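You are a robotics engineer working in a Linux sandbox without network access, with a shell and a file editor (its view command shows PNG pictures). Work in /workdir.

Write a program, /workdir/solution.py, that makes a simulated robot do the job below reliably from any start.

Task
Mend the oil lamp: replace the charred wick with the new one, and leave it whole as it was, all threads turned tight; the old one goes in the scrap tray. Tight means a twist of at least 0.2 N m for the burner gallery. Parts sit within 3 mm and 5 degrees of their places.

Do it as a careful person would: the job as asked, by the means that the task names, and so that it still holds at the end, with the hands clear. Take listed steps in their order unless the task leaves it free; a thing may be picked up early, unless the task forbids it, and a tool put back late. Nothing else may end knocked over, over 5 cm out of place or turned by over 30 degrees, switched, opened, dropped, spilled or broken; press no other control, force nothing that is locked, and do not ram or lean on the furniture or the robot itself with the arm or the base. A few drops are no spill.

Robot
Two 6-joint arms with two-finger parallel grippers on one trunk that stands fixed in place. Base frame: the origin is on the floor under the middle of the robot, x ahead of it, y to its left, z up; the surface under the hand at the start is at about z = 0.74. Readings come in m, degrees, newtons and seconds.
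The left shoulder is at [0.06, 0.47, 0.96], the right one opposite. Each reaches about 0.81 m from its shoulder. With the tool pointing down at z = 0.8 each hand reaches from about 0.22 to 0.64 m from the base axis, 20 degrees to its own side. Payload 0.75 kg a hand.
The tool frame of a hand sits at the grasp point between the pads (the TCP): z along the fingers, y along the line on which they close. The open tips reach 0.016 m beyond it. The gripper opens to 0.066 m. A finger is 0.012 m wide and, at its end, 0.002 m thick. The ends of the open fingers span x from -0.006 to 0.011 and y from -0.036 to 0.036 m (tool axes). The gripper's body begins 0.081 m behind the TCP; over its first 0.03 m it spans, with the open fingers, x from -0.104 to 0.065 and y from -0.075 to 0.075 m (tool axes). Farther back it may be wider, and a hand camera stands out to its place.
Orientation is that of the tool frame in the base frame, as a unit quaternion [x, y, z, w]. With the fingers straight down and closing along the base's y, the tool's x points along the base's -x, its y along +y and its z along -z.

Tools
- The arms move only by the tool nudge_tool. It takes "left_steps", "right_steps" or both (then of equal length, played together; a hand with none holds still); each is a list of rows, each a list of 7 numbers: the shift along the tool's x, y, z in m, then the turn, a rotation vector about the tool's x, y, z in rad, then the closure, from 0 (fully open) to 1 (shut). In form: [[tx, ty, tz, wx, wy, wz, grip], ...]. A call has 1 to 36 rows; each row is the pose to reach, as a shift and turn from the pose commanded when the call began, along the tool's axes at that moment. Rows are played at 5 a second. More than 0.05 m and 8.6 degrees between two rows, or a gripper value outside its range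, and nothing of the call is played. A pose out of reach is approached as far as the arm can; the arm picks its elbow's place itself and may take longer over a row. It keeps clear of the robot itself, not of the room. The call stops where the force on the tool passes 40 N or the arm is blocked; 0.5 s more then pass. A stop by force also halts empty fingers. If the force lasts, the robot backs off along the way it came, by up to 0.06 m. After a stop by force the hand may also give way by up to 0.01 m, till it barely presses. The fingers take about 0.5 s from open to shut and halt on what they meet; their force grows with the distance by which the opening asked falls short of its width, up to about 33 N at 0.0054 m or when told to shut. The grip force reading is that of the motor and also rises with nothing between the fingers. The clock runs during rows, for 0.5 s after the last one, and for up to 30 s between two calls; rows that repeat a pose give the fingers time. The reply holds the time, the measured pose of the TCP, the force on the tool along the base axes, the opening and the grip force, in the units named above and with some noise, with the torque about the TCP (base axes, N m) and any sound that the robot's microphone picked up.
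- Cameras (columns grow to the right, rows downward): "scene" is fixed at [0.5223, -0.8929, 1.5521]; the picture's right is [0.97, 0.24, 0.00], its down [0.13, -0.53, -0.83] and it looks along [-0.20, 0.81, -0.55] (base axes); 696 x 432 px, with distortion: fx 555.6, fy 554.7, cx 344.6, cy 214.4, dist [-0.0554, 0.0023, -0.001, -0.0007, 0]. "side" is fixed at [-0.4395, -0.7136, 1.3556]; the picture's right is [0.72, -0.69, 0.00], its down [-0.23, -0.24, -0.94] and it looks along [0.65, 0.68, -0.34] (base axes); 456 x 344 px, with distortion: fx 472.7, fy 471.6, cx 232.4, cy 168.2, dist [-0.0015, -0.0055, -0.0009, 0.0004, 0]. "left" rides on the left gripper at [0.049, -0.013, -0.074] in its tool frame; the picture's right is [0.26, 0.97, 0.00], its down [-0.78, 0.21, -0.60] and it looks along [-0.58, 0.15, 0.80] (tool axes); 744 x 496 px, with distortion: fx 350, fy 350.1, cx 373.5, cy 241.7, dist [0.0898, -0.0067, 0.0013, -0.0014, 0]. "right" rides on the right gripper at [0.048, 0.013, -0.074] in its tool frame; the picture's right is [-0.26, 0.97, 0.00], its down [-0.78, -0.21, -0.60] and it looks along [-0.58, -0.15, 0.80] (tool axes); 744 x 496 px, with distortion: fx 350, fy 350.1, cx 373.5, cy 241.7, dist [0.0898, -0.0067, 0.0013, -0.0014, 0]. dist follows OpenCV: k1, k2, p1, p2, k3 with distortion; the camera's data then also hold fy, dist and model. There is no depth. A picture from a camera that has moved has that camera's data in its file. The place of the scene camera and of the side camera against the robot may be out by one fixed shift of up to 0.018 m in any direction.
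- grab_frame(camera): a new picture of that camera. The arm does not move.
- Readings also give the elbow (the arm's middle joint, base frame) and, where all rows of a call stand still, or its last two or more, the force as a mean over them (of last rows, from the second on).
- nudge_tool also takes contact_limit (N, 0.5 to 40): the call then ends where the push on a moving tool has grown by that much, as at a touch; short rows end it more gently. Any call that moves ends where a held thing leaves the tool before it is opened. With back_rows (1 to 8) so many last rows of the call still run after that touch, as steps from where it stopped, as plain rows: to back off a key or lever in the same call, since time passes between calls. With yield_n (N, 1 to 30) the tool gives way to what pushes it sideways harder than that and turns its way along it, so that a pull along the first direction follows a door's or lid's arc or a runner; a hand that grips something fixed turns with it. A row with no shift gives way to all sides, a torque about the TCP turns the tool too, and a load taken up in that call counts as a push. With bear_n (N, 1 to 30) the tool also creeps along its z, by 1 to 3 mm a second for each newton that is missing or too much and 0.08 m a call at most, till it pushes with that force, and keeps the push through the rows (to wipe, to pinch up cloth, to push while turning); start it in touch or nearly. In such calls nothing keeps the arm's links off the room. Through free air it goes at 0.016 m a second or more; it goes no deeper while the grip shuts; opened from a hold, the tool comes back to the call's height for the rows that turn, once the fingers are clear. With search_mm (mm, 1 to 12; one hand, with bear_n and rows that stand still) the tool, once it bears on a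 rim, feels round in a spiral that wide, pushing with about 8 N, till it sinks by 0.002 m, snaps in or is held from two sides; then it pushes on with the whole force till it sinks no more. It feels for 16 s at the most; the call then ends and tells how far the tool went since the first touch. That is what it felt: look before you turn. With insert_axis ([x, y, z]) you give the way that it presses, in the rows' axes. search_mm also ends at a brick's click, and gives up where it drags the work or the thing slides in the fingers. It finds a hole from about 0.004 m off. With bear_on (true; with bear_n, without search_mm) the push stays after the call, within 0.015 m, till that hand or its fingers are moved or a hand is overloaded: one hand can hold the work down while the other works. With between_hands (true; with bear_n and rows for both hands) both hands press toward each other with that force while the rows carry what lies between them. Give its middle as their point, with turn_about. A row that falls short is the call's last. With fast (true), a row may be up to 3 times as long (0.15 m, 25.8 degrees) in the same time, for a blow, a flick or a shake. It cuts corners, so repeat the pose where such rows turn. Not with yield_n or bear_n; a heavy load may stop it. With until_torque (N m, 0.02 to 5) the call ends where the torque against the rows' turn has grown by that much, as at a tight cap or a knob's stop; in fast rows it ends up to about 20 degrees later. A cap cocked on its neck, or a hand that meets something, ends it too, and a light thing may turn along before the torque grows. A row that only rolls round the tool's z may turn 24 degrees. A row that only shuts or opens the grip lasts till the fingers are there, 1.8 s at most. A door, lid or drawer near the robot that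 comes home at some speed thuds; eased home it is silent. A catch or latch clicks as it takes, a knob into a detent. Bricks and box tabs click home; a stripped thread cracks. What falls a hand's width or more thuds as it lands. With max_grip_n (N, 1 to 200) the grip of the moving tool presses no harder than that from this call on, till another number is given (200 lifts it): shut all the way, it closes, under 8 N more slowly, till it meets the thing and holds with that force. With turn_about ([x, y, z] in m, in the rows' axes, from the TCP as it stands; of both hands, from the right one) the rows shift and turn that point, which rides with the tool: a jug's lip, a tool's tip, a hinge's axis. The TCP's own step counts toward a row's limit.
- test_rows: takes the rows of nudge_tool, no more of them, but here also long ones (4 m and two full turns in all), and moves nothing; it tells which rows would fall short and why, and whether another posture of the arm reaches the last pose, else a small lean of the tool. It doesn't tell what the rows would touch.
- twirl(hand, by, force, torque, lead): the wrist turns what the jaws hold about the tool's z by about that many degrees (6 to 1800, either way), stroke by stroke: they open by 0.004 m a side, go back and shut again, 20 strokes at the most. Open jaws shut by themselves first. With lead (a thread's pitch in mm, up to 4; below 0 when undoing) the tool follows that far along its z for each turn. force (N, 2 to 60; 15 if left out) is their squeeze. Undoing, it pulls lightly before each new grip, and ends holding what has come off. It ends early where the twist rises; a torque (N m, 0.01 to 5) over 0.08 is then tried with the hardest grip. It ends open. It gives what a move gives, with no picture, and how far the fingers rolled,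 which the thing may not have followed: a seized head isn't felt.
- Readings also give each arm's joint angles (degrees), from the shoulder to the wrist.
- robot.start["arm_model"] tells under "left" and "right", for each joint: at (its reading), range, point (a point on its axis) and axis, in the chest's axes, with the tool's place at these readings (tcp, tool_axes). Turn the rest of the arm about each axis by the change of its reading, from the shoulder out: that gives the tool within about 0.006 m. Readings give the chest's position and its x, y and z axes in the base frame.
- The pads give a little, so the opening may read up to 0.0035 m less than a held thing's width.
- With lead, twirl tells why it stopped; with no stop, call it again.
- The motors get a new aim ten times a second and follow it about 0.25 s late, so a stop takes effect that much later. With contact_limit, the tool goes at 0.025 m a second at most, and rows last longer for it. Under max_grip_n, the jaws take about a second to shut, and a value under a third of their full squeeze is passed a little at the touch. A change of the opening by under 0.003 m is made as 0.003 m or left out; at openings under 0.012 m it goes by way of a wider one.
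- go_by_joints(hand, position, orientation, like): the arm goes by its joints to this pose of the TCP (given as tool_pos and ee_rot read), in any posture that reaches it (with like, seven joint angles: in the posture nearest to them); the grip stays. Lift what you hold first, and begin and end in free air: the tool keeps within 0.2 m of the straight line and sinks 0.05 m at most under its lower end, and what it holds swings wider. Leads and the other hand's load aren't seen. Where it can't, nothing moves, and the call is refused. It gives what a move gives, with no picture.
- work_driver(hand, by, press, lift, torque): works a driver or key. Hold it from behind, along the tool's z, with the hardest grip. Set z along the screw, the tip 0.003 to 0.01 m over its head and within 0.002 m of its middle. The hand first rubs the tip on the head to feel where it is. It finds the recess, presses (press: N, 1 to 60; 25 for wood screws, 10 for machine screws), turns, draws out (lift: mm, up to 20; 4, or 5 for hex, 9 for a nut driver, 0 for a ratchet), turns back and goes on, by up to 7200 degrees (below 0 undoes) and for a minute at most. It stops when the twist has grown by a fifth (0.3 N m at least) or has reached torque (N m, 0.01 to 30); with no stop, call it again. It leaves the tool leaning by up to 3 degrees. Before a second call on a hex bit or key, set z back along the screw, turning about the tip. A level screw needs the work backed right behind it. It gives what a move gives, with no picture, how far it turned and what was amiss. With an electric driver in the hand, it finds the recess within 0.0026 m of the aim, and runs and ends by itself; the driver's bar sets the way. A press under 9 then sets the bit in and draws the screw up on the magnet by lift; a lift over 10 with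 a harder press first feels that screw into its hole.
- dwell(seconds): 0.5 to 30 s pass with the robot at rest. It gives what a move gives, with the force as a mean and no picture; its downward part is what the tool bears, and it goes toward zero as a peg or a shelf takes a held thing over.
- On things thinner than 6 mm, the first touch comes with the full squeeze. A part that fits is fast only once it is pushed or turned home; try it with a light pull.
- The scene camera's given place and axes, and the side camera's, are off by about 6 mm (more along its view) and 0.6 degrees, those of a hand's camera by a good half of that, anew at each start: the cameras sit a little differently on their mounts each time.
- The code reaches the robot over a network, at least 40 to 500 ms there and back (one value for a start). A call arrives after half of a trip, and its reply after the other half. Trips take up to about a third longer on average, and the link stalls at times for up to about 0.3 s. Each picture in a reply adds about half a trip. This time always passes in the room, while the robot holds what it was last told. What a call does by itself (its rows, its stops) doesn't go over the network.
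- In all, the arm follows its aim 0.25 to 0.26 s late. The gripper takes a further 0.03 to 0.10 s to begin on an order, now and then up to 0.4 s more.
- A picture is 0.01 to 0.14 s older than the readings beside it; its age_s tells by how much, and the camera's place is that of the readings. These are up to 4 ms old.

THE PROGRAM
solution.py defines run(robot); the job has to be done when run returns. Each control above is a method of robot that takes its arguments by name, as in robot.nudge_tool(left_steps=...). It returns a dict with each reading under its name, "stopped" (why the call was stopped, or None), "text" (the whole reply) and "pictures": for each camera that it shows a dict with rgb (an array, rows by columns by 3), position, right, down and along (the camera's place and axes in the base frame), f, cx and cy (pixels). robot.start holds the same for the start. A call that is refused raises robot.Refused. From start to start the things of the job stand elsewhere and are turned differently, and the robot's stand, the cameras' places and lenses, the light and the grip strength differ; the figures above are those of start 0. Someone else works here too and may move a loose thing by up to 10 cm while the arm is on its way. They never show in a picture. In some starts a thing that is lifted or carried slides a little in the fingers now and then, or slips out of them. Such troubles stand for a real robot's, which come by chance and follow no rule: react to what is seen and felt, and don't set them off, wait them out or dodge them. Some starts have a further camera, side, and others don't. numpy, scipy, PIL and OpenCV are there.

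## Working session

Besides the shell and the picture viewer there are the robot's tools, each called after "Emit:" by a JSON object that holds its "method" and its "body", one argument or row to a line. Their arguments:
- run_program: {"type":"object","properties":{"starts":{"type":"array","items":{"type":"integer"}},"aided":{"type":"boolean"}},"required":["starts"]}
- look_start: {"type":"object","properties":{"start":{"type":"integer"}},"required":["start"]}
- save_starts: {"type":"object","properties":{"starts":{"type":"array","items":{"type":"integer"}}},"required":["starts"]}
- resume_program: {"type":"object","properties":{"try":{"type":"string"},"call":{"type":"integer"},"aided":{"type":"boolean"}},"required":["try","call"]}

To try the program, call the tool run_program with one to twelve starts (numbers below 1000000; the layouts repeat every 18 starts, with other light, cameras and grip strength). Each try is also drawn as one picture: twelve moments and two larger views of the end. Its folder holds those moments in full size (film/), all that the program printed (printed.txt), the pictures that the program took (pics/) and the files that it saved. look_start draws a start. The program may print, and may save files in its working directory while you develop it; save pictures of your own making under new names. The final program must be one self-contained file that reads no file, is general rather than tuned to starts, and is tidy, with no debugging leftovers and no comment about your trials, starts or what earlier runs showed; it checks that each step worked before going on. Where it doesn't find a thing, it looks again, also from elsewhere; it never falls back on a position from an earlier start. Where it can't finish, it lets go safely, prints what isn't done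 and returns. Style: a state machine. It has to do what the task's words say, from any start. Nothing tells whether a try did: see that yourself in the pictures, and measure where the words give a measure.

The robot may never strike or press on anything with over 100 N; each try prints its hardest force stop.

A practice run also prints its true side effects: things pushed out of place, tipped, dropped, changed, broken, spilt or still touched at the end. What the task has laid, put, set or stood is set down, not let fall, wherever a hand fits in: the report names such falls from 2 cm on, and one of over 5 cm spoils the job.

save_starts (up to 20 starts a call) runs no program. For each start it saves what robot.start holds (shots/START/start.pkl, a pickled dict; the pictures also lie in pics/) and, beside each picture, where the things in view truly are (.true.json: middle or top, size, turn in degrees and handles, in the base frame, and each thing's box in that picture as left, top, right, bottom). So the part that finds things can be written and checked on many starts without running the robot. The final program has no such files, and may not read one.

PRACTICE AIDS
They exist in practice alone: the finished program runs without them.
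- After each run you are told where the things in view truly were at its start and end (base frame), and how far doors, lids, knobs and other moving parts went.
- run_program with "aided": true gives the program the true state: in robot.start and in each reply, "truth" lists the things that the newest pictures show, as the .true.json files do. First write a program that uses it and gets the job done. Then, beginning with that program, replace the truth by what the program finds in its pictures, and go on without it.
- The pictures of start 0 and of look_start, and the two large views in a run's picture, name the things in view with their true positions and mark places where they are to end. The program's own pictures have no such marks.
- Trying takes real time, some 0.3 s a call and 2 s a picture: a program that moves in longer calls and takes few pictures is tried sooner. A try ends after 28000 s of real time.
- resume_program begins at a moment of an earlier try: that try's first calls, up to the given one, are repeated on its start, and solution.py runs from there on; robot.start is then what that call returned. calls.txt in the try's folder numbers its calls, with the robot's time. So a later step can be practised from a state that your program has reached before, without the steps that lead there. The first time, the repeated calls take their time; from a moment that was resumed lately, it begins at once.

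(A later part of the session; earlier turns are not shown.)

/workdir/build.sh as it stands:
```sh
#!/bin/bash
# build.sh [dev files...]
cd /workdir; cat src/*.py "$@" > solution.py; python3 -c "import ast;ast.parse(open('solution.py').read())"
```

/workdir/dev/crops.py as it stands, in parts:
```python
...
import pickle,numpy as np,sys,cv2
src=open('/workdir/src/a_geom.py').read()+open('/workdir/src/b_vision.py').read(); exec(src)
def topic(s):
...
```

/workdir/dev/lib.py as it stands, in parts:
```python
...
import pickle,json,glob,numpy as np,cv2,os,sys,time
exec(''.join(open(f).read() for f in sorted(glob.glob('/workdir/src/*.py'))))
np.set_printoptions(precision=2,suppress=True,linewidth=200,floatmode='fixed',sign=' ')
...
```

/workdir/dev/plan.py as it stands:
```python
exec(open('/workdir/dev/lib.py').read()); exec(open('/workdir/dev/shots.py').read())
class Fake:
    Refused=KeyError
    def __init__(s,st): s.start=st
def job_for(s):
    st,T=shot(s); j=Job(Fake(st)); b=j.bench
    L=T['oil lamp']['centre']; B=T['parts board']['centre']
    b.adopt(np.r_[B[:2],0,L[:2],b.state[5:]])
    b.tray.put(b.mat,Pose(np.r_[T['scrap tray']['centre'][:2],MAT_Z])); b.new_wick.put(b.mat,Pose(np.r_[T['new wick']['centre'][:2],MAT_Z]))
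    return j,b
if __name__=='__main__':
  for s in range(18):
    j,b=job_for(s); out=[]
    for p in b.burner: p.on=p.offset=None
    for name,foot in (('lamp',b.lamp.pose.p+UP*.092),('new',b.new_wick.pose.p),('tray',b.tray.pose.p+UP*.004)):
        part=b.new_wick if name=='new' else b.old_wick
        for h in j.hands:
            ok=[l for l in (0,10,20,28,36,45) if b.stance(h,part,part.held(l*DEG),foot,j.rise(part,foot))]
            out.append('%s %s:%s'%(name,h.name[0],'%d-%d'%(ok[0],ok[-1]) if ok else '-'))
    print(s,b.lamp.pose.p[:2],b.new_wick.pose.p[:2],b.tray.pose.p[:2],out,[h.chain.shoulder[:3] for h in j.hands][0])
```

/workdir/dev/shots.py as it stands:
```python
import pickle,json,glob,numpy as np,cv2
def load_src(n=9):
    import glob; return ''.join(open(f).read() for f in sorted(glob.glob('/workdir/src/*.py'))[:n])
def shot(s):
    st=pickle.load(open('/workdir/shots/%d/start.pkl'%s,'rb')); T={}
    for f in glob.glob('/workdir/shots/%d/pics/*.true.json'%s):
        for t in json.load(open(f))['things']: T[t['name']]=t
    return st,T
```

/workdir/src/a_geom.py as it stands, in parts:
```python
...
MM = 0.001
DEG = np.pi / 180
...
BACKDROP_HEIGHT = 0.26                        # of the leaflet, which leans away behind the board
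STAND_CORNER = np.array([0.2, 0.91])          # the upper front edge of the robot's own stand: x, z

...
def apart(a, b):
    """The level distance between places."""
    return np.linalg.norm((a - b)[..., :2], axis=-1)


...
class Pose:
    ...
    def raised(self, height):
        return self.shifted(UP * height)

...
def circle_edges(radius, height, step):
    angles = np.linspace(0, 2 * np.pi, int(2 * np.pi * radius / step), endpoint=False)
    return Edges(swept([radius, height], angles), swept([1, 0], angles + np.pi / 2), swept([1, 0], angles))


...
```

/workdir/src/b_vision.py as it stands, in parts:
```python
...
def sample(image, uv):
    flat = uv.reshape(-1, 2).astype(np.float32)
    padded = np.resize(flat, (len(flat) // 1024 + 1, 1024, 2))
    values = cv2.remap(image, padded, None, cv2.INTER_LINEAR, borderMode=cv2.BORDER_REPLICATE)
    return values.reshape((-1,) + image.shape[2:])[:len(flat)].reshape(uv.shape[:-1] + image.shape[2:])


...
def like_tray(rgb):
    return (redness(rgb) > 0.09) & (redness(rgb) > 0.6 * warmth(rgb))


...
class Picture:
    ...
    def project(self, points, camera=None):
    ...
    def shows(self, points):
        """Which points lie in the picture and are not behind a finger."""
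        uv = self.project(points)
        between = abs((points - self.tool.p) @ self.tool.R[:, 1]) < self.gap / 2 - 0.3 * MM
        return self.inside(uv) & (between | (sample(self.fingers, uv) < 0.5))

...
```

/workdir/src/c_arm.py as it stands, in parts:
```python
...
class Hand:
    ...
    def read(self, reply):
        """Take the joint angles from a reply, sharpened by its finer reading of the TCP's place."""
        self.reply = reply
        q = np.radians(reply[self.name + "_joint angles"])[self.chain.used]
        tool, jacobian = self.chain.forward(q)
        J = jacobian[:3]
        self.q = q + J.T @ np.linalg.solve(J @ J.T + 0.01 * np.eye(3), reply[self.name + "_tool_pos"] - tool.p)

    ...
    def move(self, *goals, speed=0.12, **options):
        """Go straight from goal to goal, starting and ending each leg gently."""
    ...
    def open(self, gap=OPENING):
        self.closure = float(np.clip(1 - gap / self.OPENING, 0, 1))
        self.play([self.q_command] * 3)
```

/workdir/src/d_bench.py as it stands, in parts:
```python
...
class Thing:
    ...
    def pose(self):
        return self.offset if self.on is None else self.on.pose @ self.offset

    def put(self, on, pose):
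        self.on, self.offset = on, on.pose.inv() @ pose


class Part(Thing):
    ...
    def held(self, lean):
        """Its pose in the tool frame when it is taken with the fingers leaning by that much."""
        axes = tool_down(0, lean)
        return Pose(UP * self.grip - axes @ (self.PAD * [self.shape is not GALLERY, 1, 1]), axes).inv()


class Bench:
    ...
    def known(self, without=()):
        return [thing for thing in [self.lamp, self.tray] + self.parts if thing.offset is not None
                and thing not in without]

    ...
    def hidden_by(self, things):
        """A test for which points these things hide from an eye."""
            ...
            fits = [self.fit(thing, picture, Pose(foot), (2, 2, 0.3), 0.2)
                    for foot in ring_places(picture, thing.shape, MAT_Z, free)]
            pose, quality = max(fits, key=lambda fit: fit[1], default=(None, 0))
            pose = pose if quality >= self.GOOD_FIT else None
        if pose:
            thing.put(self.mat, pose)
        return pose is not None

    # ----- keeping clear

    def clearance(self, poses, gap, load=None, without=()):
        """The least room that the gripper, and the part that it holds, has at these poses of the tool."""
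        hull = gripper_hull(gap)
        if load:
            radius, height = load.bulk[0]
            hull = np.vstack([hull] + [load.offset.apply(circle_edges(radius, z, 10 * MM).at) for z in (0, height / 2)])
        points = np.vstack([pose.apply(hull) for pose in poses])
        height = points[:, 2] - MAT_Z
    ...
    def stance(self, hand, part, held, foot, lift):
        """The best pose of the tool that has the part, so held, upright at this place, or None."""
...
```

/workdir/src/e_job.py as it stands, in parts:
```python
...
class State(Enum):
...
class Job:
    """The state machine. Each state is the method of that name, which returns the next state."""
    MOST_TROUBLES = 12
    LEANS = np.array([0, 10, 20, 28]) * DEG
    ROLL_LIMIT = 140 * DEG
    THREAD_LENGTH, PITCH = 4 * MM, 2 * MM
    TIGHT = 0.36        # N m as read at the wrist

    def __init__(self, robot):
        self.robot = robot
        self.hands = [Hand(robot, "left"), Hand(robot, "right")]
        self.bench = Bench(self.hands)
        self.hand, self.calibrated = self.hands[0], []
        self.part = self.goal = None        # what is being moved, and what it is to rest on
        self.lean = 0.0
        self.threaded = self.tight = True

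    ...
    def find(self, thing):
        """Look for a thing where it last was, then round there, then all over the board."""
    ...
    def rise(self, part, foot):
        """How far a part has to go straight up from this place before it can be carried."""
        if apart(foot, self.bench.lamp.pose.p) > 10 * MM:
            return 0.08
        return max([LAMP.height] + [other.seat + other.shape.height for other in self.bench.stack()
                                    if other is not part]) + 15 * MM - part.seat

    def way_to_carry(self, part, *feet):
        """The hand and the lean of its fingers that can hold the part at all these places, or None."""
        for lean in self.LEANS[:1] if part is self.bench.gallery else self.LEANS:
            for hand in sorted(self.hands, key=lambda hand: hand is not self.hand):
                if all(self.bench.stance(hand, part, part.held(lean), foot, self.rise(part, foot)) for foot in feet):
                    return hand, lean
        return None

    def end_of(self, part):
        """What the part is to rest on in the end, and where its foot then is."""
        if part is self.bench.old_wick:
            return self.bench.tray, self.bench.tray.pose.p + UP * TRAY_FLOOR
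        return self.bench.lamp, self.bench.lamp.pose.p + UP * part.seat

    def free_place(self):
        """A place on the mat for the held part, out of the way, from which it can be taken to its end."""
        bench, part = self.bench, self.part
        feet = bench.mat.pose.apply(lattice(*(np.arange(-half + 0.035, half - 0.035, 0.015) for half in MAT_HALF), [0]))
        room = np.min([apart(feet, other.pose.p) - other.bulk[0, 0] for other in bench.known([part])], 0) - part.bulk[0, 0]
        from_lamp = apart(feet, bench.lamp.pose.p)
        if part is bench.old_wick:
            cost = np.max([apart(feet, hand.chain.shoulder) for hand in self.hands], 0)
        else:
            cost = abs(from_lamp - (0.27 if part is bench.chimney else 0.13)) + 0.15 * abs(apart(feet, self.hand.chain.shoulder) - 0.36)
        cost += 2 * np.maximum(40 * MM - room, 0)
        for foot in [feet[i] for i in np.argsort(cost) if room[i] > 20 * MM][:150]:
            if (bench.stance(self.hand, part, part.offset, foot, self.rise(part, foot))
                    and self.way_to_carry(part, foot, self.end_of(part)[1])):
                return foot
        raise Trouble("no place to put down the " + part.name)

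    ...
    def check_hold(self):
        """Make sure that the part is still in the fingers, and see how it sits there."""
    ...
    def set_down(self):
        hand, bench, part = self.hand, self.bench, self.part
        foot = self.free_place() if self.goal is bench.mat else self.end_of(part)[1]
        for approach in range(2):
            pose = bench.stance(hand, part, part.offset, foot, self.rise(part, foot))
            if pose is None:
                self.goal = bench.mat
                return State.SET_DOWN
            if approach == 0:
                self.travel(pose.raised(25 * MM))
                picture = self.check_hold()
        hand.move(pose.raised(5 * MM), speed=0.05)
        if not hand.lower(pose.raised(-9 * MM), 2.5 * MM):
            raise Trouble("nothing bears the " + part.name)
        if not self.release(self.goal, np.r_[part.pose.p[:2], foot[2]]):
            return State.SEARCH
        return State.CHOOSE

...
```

View /workdir/pics/m.jpg

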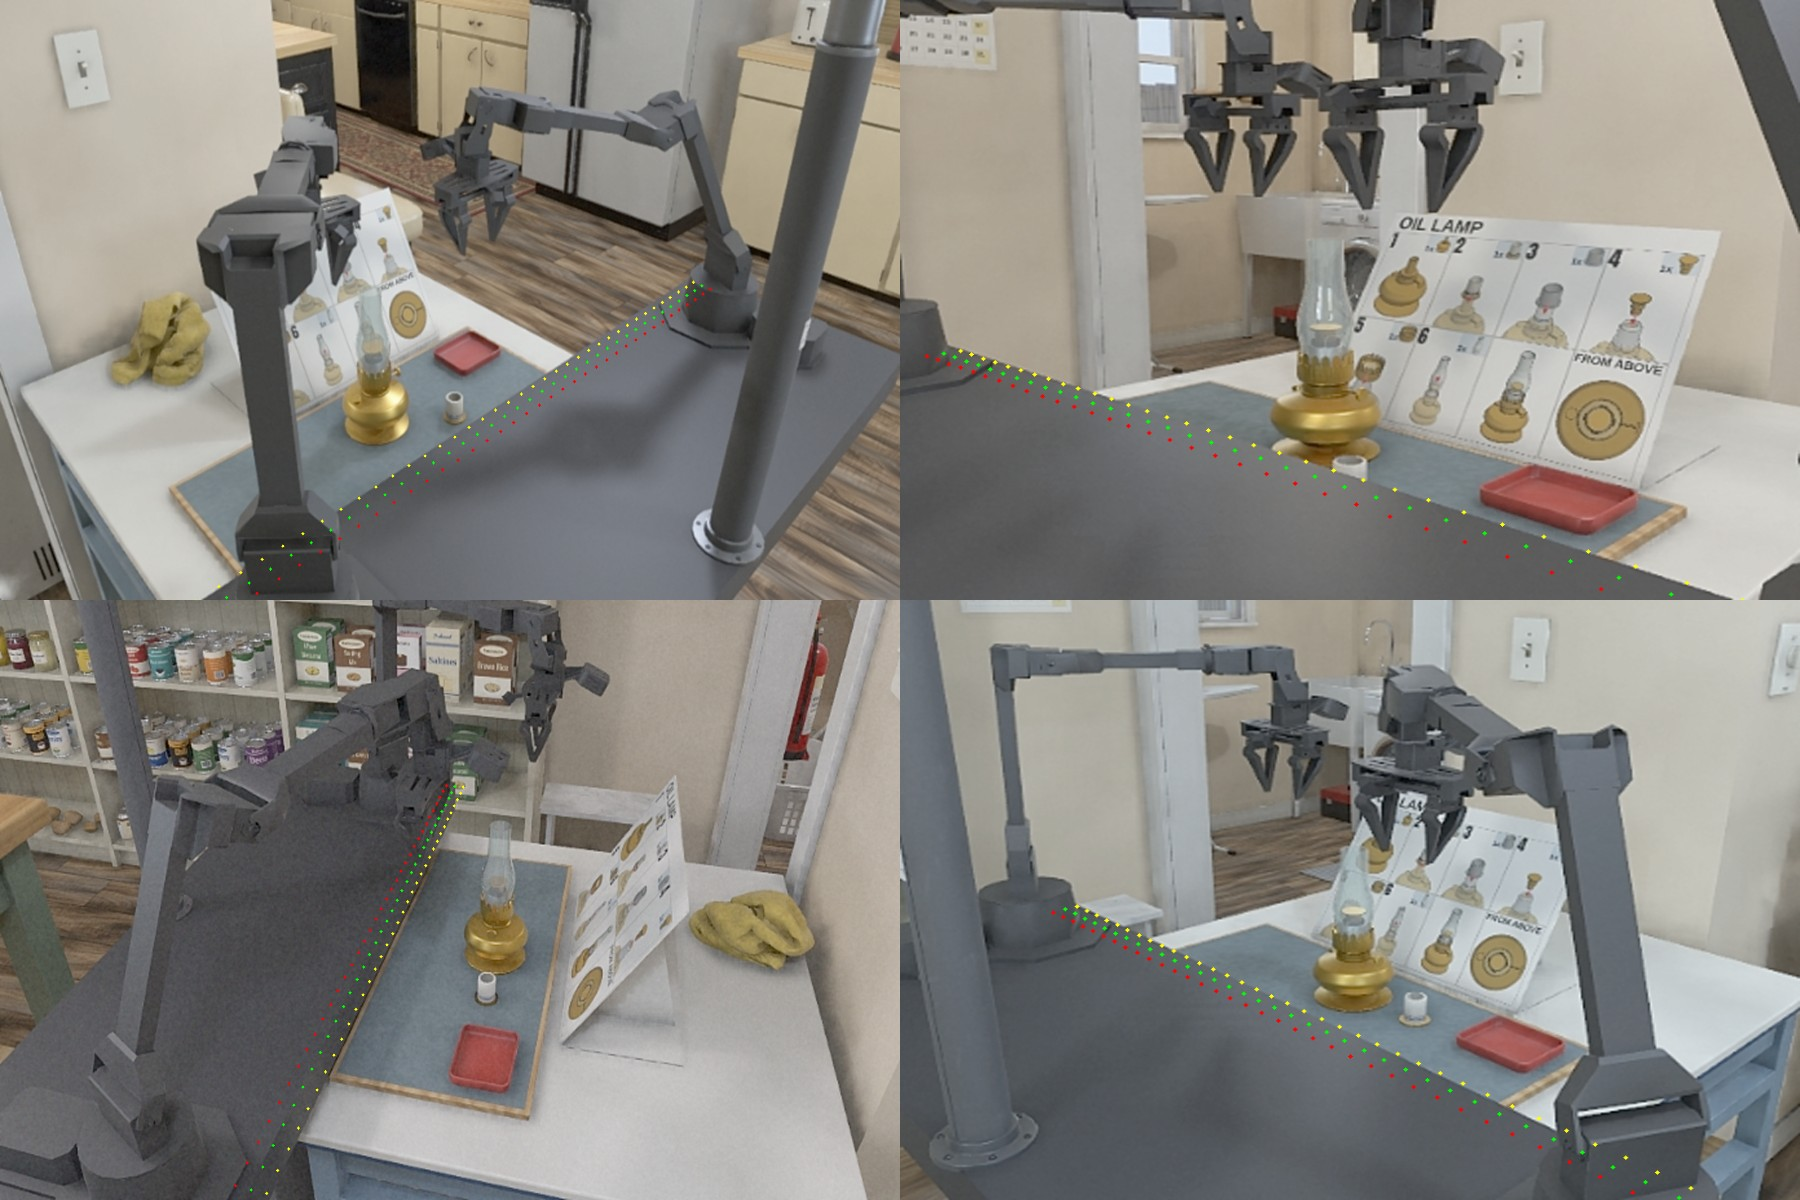

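```bash
cd /workdir && sed -i 's/STAND_CORNER = np.array(\[0.2, 0.91\])          #/STAND_CORNER = np.array([0.195, 0.845])       #/' src/a_geom.py && python3 dev/plan.py | cut -c1-170
```

```text
0 [ 0.36  0.12] [ 0.37  0.01] [ 0.39 -0.12] ['lamp l:0-45', 'lamp r:28-45', 'new l:0-36', 'new r:0-36', 'tray l:28-45', 'tray r:0-45'] [ 0.06  0.47  0.96]
1 [ 0.36  0.12] [ 0.39 -0.02] [ 0.39 -0.12] ['lamp l:0-45', 'lamp r:28-45', 'new l:10-45', 'new r:0-45', 'tray l:28-45', 'tray r:0-45'] [ 0.06  0.47  0.96]
2 [ 0.36  0.12] [ 0.29 -0.01] [ 0.39 -0.12] ['lamp l:0-45', 'lamp r:28-45', 'new l:0-10', 'new r:0-36', 'tray l:28-45', 'tray r:0-45'] [ 0.06  0.47  0.96]
3 [ 0.36  0.12] [ 0.32  0.00] [ 0.35 -0.10] ['lamp l:0-45', 'lamp r:28-45', 'new l:0-20', 'new r:0-36', 'tray l:20-36', 'tray r:0-45'] [ 0.06  0.47  0.96]
4 [ 0.46  0.12] [ 0.39  0.01] [ 0.41 -0.09] ['lamp l:0-45', 'lamp r:45-45', 'new l:0-45', 'new r:0-45', 'tray l:20-45', 'tray r:0-36'] [ 0.06  0.47  0.96]
5 [ 0.36  0.12] [ 0.34  0.00] [ 0.39 -0.12] ['lamp l:0-45', 'lamp r:28-45', 'new l:0-28', 'new r:0-36', 'tray l:36-45', 'tray r:0-45'] [ 0.06  0.47  0.96]
6 [ 0.41  0.03] [ 0.33 -0.09] [ 0.35 -0.22] ['lamp l:0-45', 'lamp r:10-45', 'new l:10-20', 'new r:0-36', 'tray l:-', 'tray r:0-45'] [ 0.06  0.47  0.96]
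7 [ 0.36  0.12] [ 0.40  0.00] [ 0.39 -0.12] ['lamp l:0-45', 'lamp r:28-45', 'new l:0-45', 'new r:0-45', 'tray l:28-45', 'tray r:0-45'] [ 0.06  0.47  0.96]
8 [ 0.41  0.17] [ 0.36  0.02] [ 0.44 -0.08] ['lamp l:0-45', 'lamp r:45-45', 'new l:0-36', 'new r:0-45', 'tray l:36-45', 'tray r:0-45'] [ 0.06  0.47  0.96]
9 [ 0.36  0.12] [ 0.30  0.01] [ 0.35 -0.11] ['lamp l:0-45', 'lamp r:28-45', 'new l:0-20', 'new r:0-36', 'tray l:20-36', 'tray r:0-45'] [ 0.06  0.47  0.96]
10 [ 0.36  0.12] [ 0.28  0.02] [ 0.39 -0.12] ['lamp l:0-45', 'lamp r:28-45', 'new l:0-10', 'new r:0-45', 'tray l:28-45', 'tray r:0-45'] [ 0.06  0.47  0.96]
11 [ 0.41  0.12] [ 0.34  0.01] [ 0.36 -0.10] ['lamp l:0-45', 'lamp r:36-45', 'new l:0-28', 'new r:0-36', 'tray l:20-28', 'tray r:0-45'] [ 0.06  0.47  0.96]
12 [ 0.36  0.12] [ 0.29 -0.01] [ 0.39 -0.12] ['lamp l:0-45', 'lamp r:28-45', 'new l:0-10', 'new r:0-36', 'tray l:28-45', 'tray r:0-45'] [ 0.06  0.47  0.96]
13 [ 0.36  0.12] [ 0.34 -0.01] [ 0.39 -0.12] ['lamp l:0-45', 'lamp r:28-45', 'new l:0-28', 'new r:0-36', 'tray l:36-45', 'tray r:0-45'] [ 0.06  0.47  0.96]
14 [ 0.41  0.12] [ 0.40 -0.02] [ 0.44 -0.12] ['lamp l:0-45', 'lamp r:36-45', 'new l:10-45', 'new r:0-45', 'tray l:-', 'tray r:0-36'] [ 0.06  0.47  0.96]
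15 [ 0.36  0.12] [ 0.36 -0.02] [ 0.39 -0.12] ['lamp l:0-45', 'lamp r:28-45', 'new l:0-36', 'new r:0-36', 'tray l:36-45', 'tray r:0-45'] [ 0.06  0.47  0.96]
16 [ 0.41  0.07] [ 0.34 -0.05] [ 0.44 -0.13] ['lamp l:0-45', 'lamp r:20-45', 'new l:10-28', 'new r:0-36', 'tray l:-', 'tray r:0-36'] [ 0.06  0.47  0.96]
17 [ 0.41  0.17] [ 0.39  0.03] [ 0.44 -0.08] ['lamp l:0-45', 'lamp r:45-45', 'new l:0-45', 'new r:10-45', 'tray l:28-45', 'tray r:0-45'] [ 0.06  0.47  0.96]
```

```bash
cd /workdir && python3 - <<'EOF'
def sub(p,a,b):
    s=open(p).read(); assert s.count(a)==1,(p,a,s.count(a)); open(p,'w').write(s.replace(a,b))
E='src/e_job.py'; D='src/d_bench.py'
sub(E,"LEANS = np.array([0, 10, 20, 28]) * DEG","LEANS = np.array([0, 10, 20, 28, 36]) * DEG")
sub(E,"""        for lean in self.LEANS[:1] if part is self.bench.gallery else self.LEANS:
            for hand in sorted(self.hands, key=lambda hand: hand is not self.hand):
                if all(self.bench.stance(hand, part, part.held(lean), foot, self.rise(part, foot)) for foot in feet):
                    return hand, lean
        return None
""","""        leans = self.LEANS[:1] if part is self.bench.gallery else self.LEANS
        ways = [(hand, lean) for lean in leans for hand in self.hands]
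        for hand, lean in sorted(ways, key=lambda way: way[1] + 9 * DEG * (way[0] is not self.hand)):
            if all(self.bench.stance(hand, part, part.held(lean), foot, self.rise(part, foot)) for foot in feet):
                return hand, lean
        return None
""")
sub(E,"""        from_lamp = apart(feet, bench.lamp.pose.p)
        if part is bench.old_wick:
            cost = np.max([apart(feet, hand.chain.shoulder) for hand in self.hands], 0)
        else:
            cost = abs(from_lamp - (0.27 if part is bench.chimney else 0.13)) + 0.15 * abs(apart(feet, self.hand.chain.shoulder) - 0.36)
        cost += 2 * np.maximum(40 * MM - room, 0)
""","""        if part is bench.old_wick:
            cost = np.max([apart(feet, hand.chain.shoulder) for hand in self.hands], 0)
        else:
            beside = (feet[:, 1] - bench.lamp.pose.p[1]) * np.sign(self.hand.chain.shoulder[1])
            cost = abs(beside - (0.27 if part is bench.chimney else 0.13)) + 0.3 * abs(feet[:, 0] - bench.lamp.pose.p[0])
        cost += 2 * np.maximum(35 * MM - room, 0)
""")
sub(E,"""                picture = self.check_hold()
        hand.move(pose.raised(5 * MM), speed=0.05)
""","""                picture = self.check_hold()
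                if self.goal is bench.tray and not bench.tray_surrounds(foot, picture):
                    self.find(bench.tray)
                    return State.SET_DOWN
        hand.move(pose.raised(5 * MM), speed=0.05)
""")
sub(D,"""    # ----- keeping clear
""","""    def tray_surrounds(self, foot, picture):
        \"\"\"Whether the picture shows the tray's red floor all round this place, as far as it shows it.\"\"\"
        points = foot + circle_edges(30 * MM, 0, 3 * MM).at
        points = points[picture.shows(points) & ~self.hidden_by(self.known())(points, picture.pose.p)]
        return np.sum(~like_tray(sample(picture.rgb, picture.project(points)))) <= 0.2 * len(points)

    # ----- keeping clear
""")
sub(E,"self.part = self.goal = None        # what is being moved, and what it is to rest on","self.part = self.origin = self.goal = None      # what is being moved, what it rested on, what it is to rest on")
EOF
./build.sh dev/hook.py && cat > /tmp/t.py <<'EOF'
__name__='x'
exec(open('/workdir/dev/plan.py').read())
for s in range(18):
    j,b=job_for(s); out=[]; t=time.time()
    for p in b.burner[::-1]:
        j.part=p; p.on=j.hand; p.offset=p.held(0); f=j.free_place(); p.put(b.mat,Pose(f)); out.append(((f-b.lamp.pose.p)[:2]*1e3).round().astype(int).tolist())
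    for p in (b.old_wick,b.new_wick):
        w=j.way_to_carry(p,p.pose.p,j.end_of(p)[1]); out.append(w and (w[0].name,round(w[1]/DEG))); j.hand=w[0]; p.put(*[j.end_of(p)[0],Pose(j.end_of(p)[1])])
    for p in b.burner:
        w=j.way_to_carry(p,p.pose.p,j.end_of(p)[1]); out.append(w and (w[0].name[0],round(w[1]/DEG))); j.hand=w[0]; p.put(*[j.end_of(p)[0],Pose(j.end_of(p)[1])])
    print(s,*out,'%.1f'%(time.time()-t))
EOF
python3 /tmp/t.py
```

```text
0 [3, 268] [3, 133] [-87, 133] [-102, 58] ('left', 28) ('left', 0) ('l', 0) ('l', 0) ('l', 0) ('l', 0) 0.4
1 [3, 268] [3, 133] [-87, 133] [-102, 58] ('left', 28) ('left', 10) ('l', 0) ('l', 0) ('l', 0) ('l', 0) 0.5
2 [3, 268] [3, 133] [-87, 133] [-102, 58] ('left', 28) ('left', 0) ('l', 0) ('l', 0) ('l', 0) ('l', 0) 0.4
3 [3, 268] [3, 133] [-87, 133] [-102, 58] ('left', 20) ('left', 0) ('l', 0) ('l', 0) ('l', 0) ('l', 0) 0.4
4 [3, 268] [3, 133] [-87, 133] [-147, 133] ('left', 20) ('left', 0) ('l', 0) ('l', 0) ('l', 0) ('l', 0) 0.3
5 [3, 268] [3, 133] [-87, 133] [-102, 58] ('left', 36) ('left', 0) ('l', 0) ('l', 0) ('l', 0) ('l', 0) 0.5
6 [3, 268] [3, 133] [-87, 133] [-147, 133] ('right', 10) ('right', 10) ('l', 0) ('l', 0) ('l', 0) ('l', 10) 0.5
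7 [3, 268] [3, 133] [-87, 133] [-102, 58] ('left', 28) ('left', 0) ('l', 0) ('l', 0) ('l', 0) ('l', 0) 0.4
8 [3, 268] [3, 133] [-87, 133] [-147, 133] ('left', 36) ('left', 0) ('l', 0) ('l', 0) ('l', 0) ('l', 0) 0.4
9 [3, 268] [3, 133] [-87, 133] [-102, 58] ('left', 20) ('left', 0) ('l', 0) ('l', 0) ('l', 0) ('l', 0) 0.4
10 [3, 268] [3, 133] [-87, 133] [-102, 58] ('left', 28) ('left', 0) ('l', 0) ('l', 0) ('l', 0) ('l', 0) 0.4
11 [3, 268] [3, 133] [-87, 133] [-147, 133] ('left', 20) ('left', 0) ('l', 0) ('l', 0) ('l', 0) ('l', 0) 0.3
12 [3, 268] [3, 133] [-87, 133] [-102, 58] ('left', 28) ('left', 0) ('l', 0) ('l', 0) ('l', 0) ('l', 0) 0.4
13 [3, 268] [3, 133] [-87, 133] [-102, 58] ('left', 36) ('left', 0) ('l', 0) ('l', 0) ('l', 0) ('l', 0) 0.5
14 [3, 268] [3, 133] [-87, 133] [-147, 133] ('right', 36) ('left', 10) ('l', 0) ('l', 0) ('l', 0) ('l', 0) 0.5
15 [3, 268] [3, 133] [-87, 133] [-102, 58] ('left', 36) ('left', 0) ('l', 0) ('l', 0) ('l', 0) ('l', 0) 0.5
16 [3, 268] [3, 133] [-87, 133] [-147, 133] ('right', 20) ('left', 10) ('l', 0) ('l', 0) ('l', 0) ('l', 0) 0.4
17 [3, 268] [3, 133] [-87, 133] [-147, 133] ('left', 28) ('left', 0) ('l', 0) ('l', 0) ('l', 0) ('l', 0) 0.3
```

```bash
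cd /workdir && python3 - <<'EOF'
def sub(p,a,b):
    s=open(p).read(); assert s.count(a)==1,(p,a,s.count(a)); open(p,'w').write(s.replace(a,b))
E='src/e_job.py'
sub(E,"""            beside = (feet[:, 1] - bench.lamp.pose.p[1]) * np.sign(self.hand.chain.shoulder[1])
            cost = abs(beside - (0.27 if part is bench.chimney else 0.13)) + 0.3 * abs(feet[:, 0] - bench.lamp.pose.p[0])
        cost += 2 * np.maximum(35 * MM - room, 0)
""","""            side = np.sign(self.hand.chain.shoulder[1])
            wanted = bench.lamp.pose.p + [0.045, side * (0.27 if part is bench.chimney else 0.13), 0]
            cost = abs(feet - wanted) @ [0.3, 1, 0]
        cost += 2 * np.maximum(30 * MM - room, 0)
""")
EOF
cat > dev/sub.py <<'EOF'
A,B,C,D,E=['/workdir/src/'+f for f in ('a_geom.py','b_vision.py','c_arm.py','d_bench.py','e_job.py')]; H='/workdir/dev/hook.py'
def sub(p,a,b):
    s=open(p).read(); assert s.count(a)==1,(p,a,s.count(a)); open(p,'w').write(s.replace(a,b))
EOF
cat > dev/lg <<'EOF'
#!/bin/bash
# lg RUN [from to] : compact log
f=$(ls -d /workdir/runs/$1*)/log.txt
grep -v truth $f | awk -v a=${2:-0} -v b=${3:-99999} '($1+0>=a && $1+0<=b) || $1 !~ /^[0-9]+$/' | sed 's/  */ /g; s/\[ /[/g' | cut -c1-${W:-170}
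EOF
chmod +x dev/lg; ./build.sh dev/hook.py; python3 /tmp/t.py | sed -n '1p;5p;7p;9p'
```

```text
0 [48, 268] [48, 133] [-27, 133] [-102, 133] ('left', 28) ('left', 0) ('l', 0) ('l', 0) ('l', 0) ('l', 0) 0.3
4 [48, 268] [48, 133] [-27, 133] [-102, 133] ('left', 20) ('left', 0) ('l', 0) ('l', 0) ('l', 0) ('l', 0) 0.3
6 [48, 268] [48, 133] [-27, 133] [-102, 133] ('right', 10) ('right', 10) ('l', 0) ('l', 0) ('l', 0) ('l', 10) 0.5
8 [48, 268] [48, 133] [-27, 133] [-102, 133] ('left', 36) ('left', 0) ('l', 0) ('l', 0) ('l', 0) ('l', 0) 0.4
```

Emit:
{"method": "run_program", "body": {
  "starts": [0],
  "aided": true
}}

```text
start 0: the program ran to its end; ended at 728 s after 399 calls; force stops 0; side effects: none; picture: runs/014_start0/film.png
truly, at the start (base frame, m): new wick middle [0.366, 0.013, 0.772], turned 107.0 degrees; wick tube middle [0.36, 0.125, 0.862], turned -90.0 degrees; flame spreader middle [0.36, 0.125, 0.882], turned -90.0 degrees; lamp chimney middle [0.36, 0.125, 0.926], turned -90.0 degrees; burner gallery middle [0.36, 0.125, 0.856], turned -90.0 degrees; charred wick middle [0.36, 0.125, 0.864], turned -90.0 degrees; lamp scrap top [0.39, -0.125, 0.756], turned -90.0 degrees; oil lamp middle [0.36, 0.125, 0.816], turned -90.0 degrees; scrap tray middle [0.39, -0.125, 0.761], turned -90.0 degrees; leaflet middle [0.589, 0.157, 0.873], turned -89.0 degrees; parts board middle [0.32, 0.125, 0.746], turned -90.0 degrees
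truly, at the end (base frame, m): new wick middle [0.357, 0.126, 0.864], turned 34.0 degrees; wick tube middle [0.357, 0.126, 0.862], turned -90.0 degrees; flame spreader middle [0.357, 0.126, 0.882], turned -87.0 degrees; lamp chimney middle [0.358, 0.127, 0.926], turned -91.0 degrees; burner gallery middle [0.358, 0.127, 0.856], turned 35.0 degrees; charred wick middle [0.396, -0.127, 0.776], turned -91.0 degrees; lamp scrap top [0.39, -0.125, 0.756], turned -90.0 degrees; oil lamp middle [0.358, 0.127, 0.816], turned -90.0 degrees; parts board middle [0.32, 0.125, 0.746], turned -90.0 degrees; scrap tray middle [0.39, -0.125, 0.761], turned -90.0 degrees
calls 399 time 727.5 cpu 29
```

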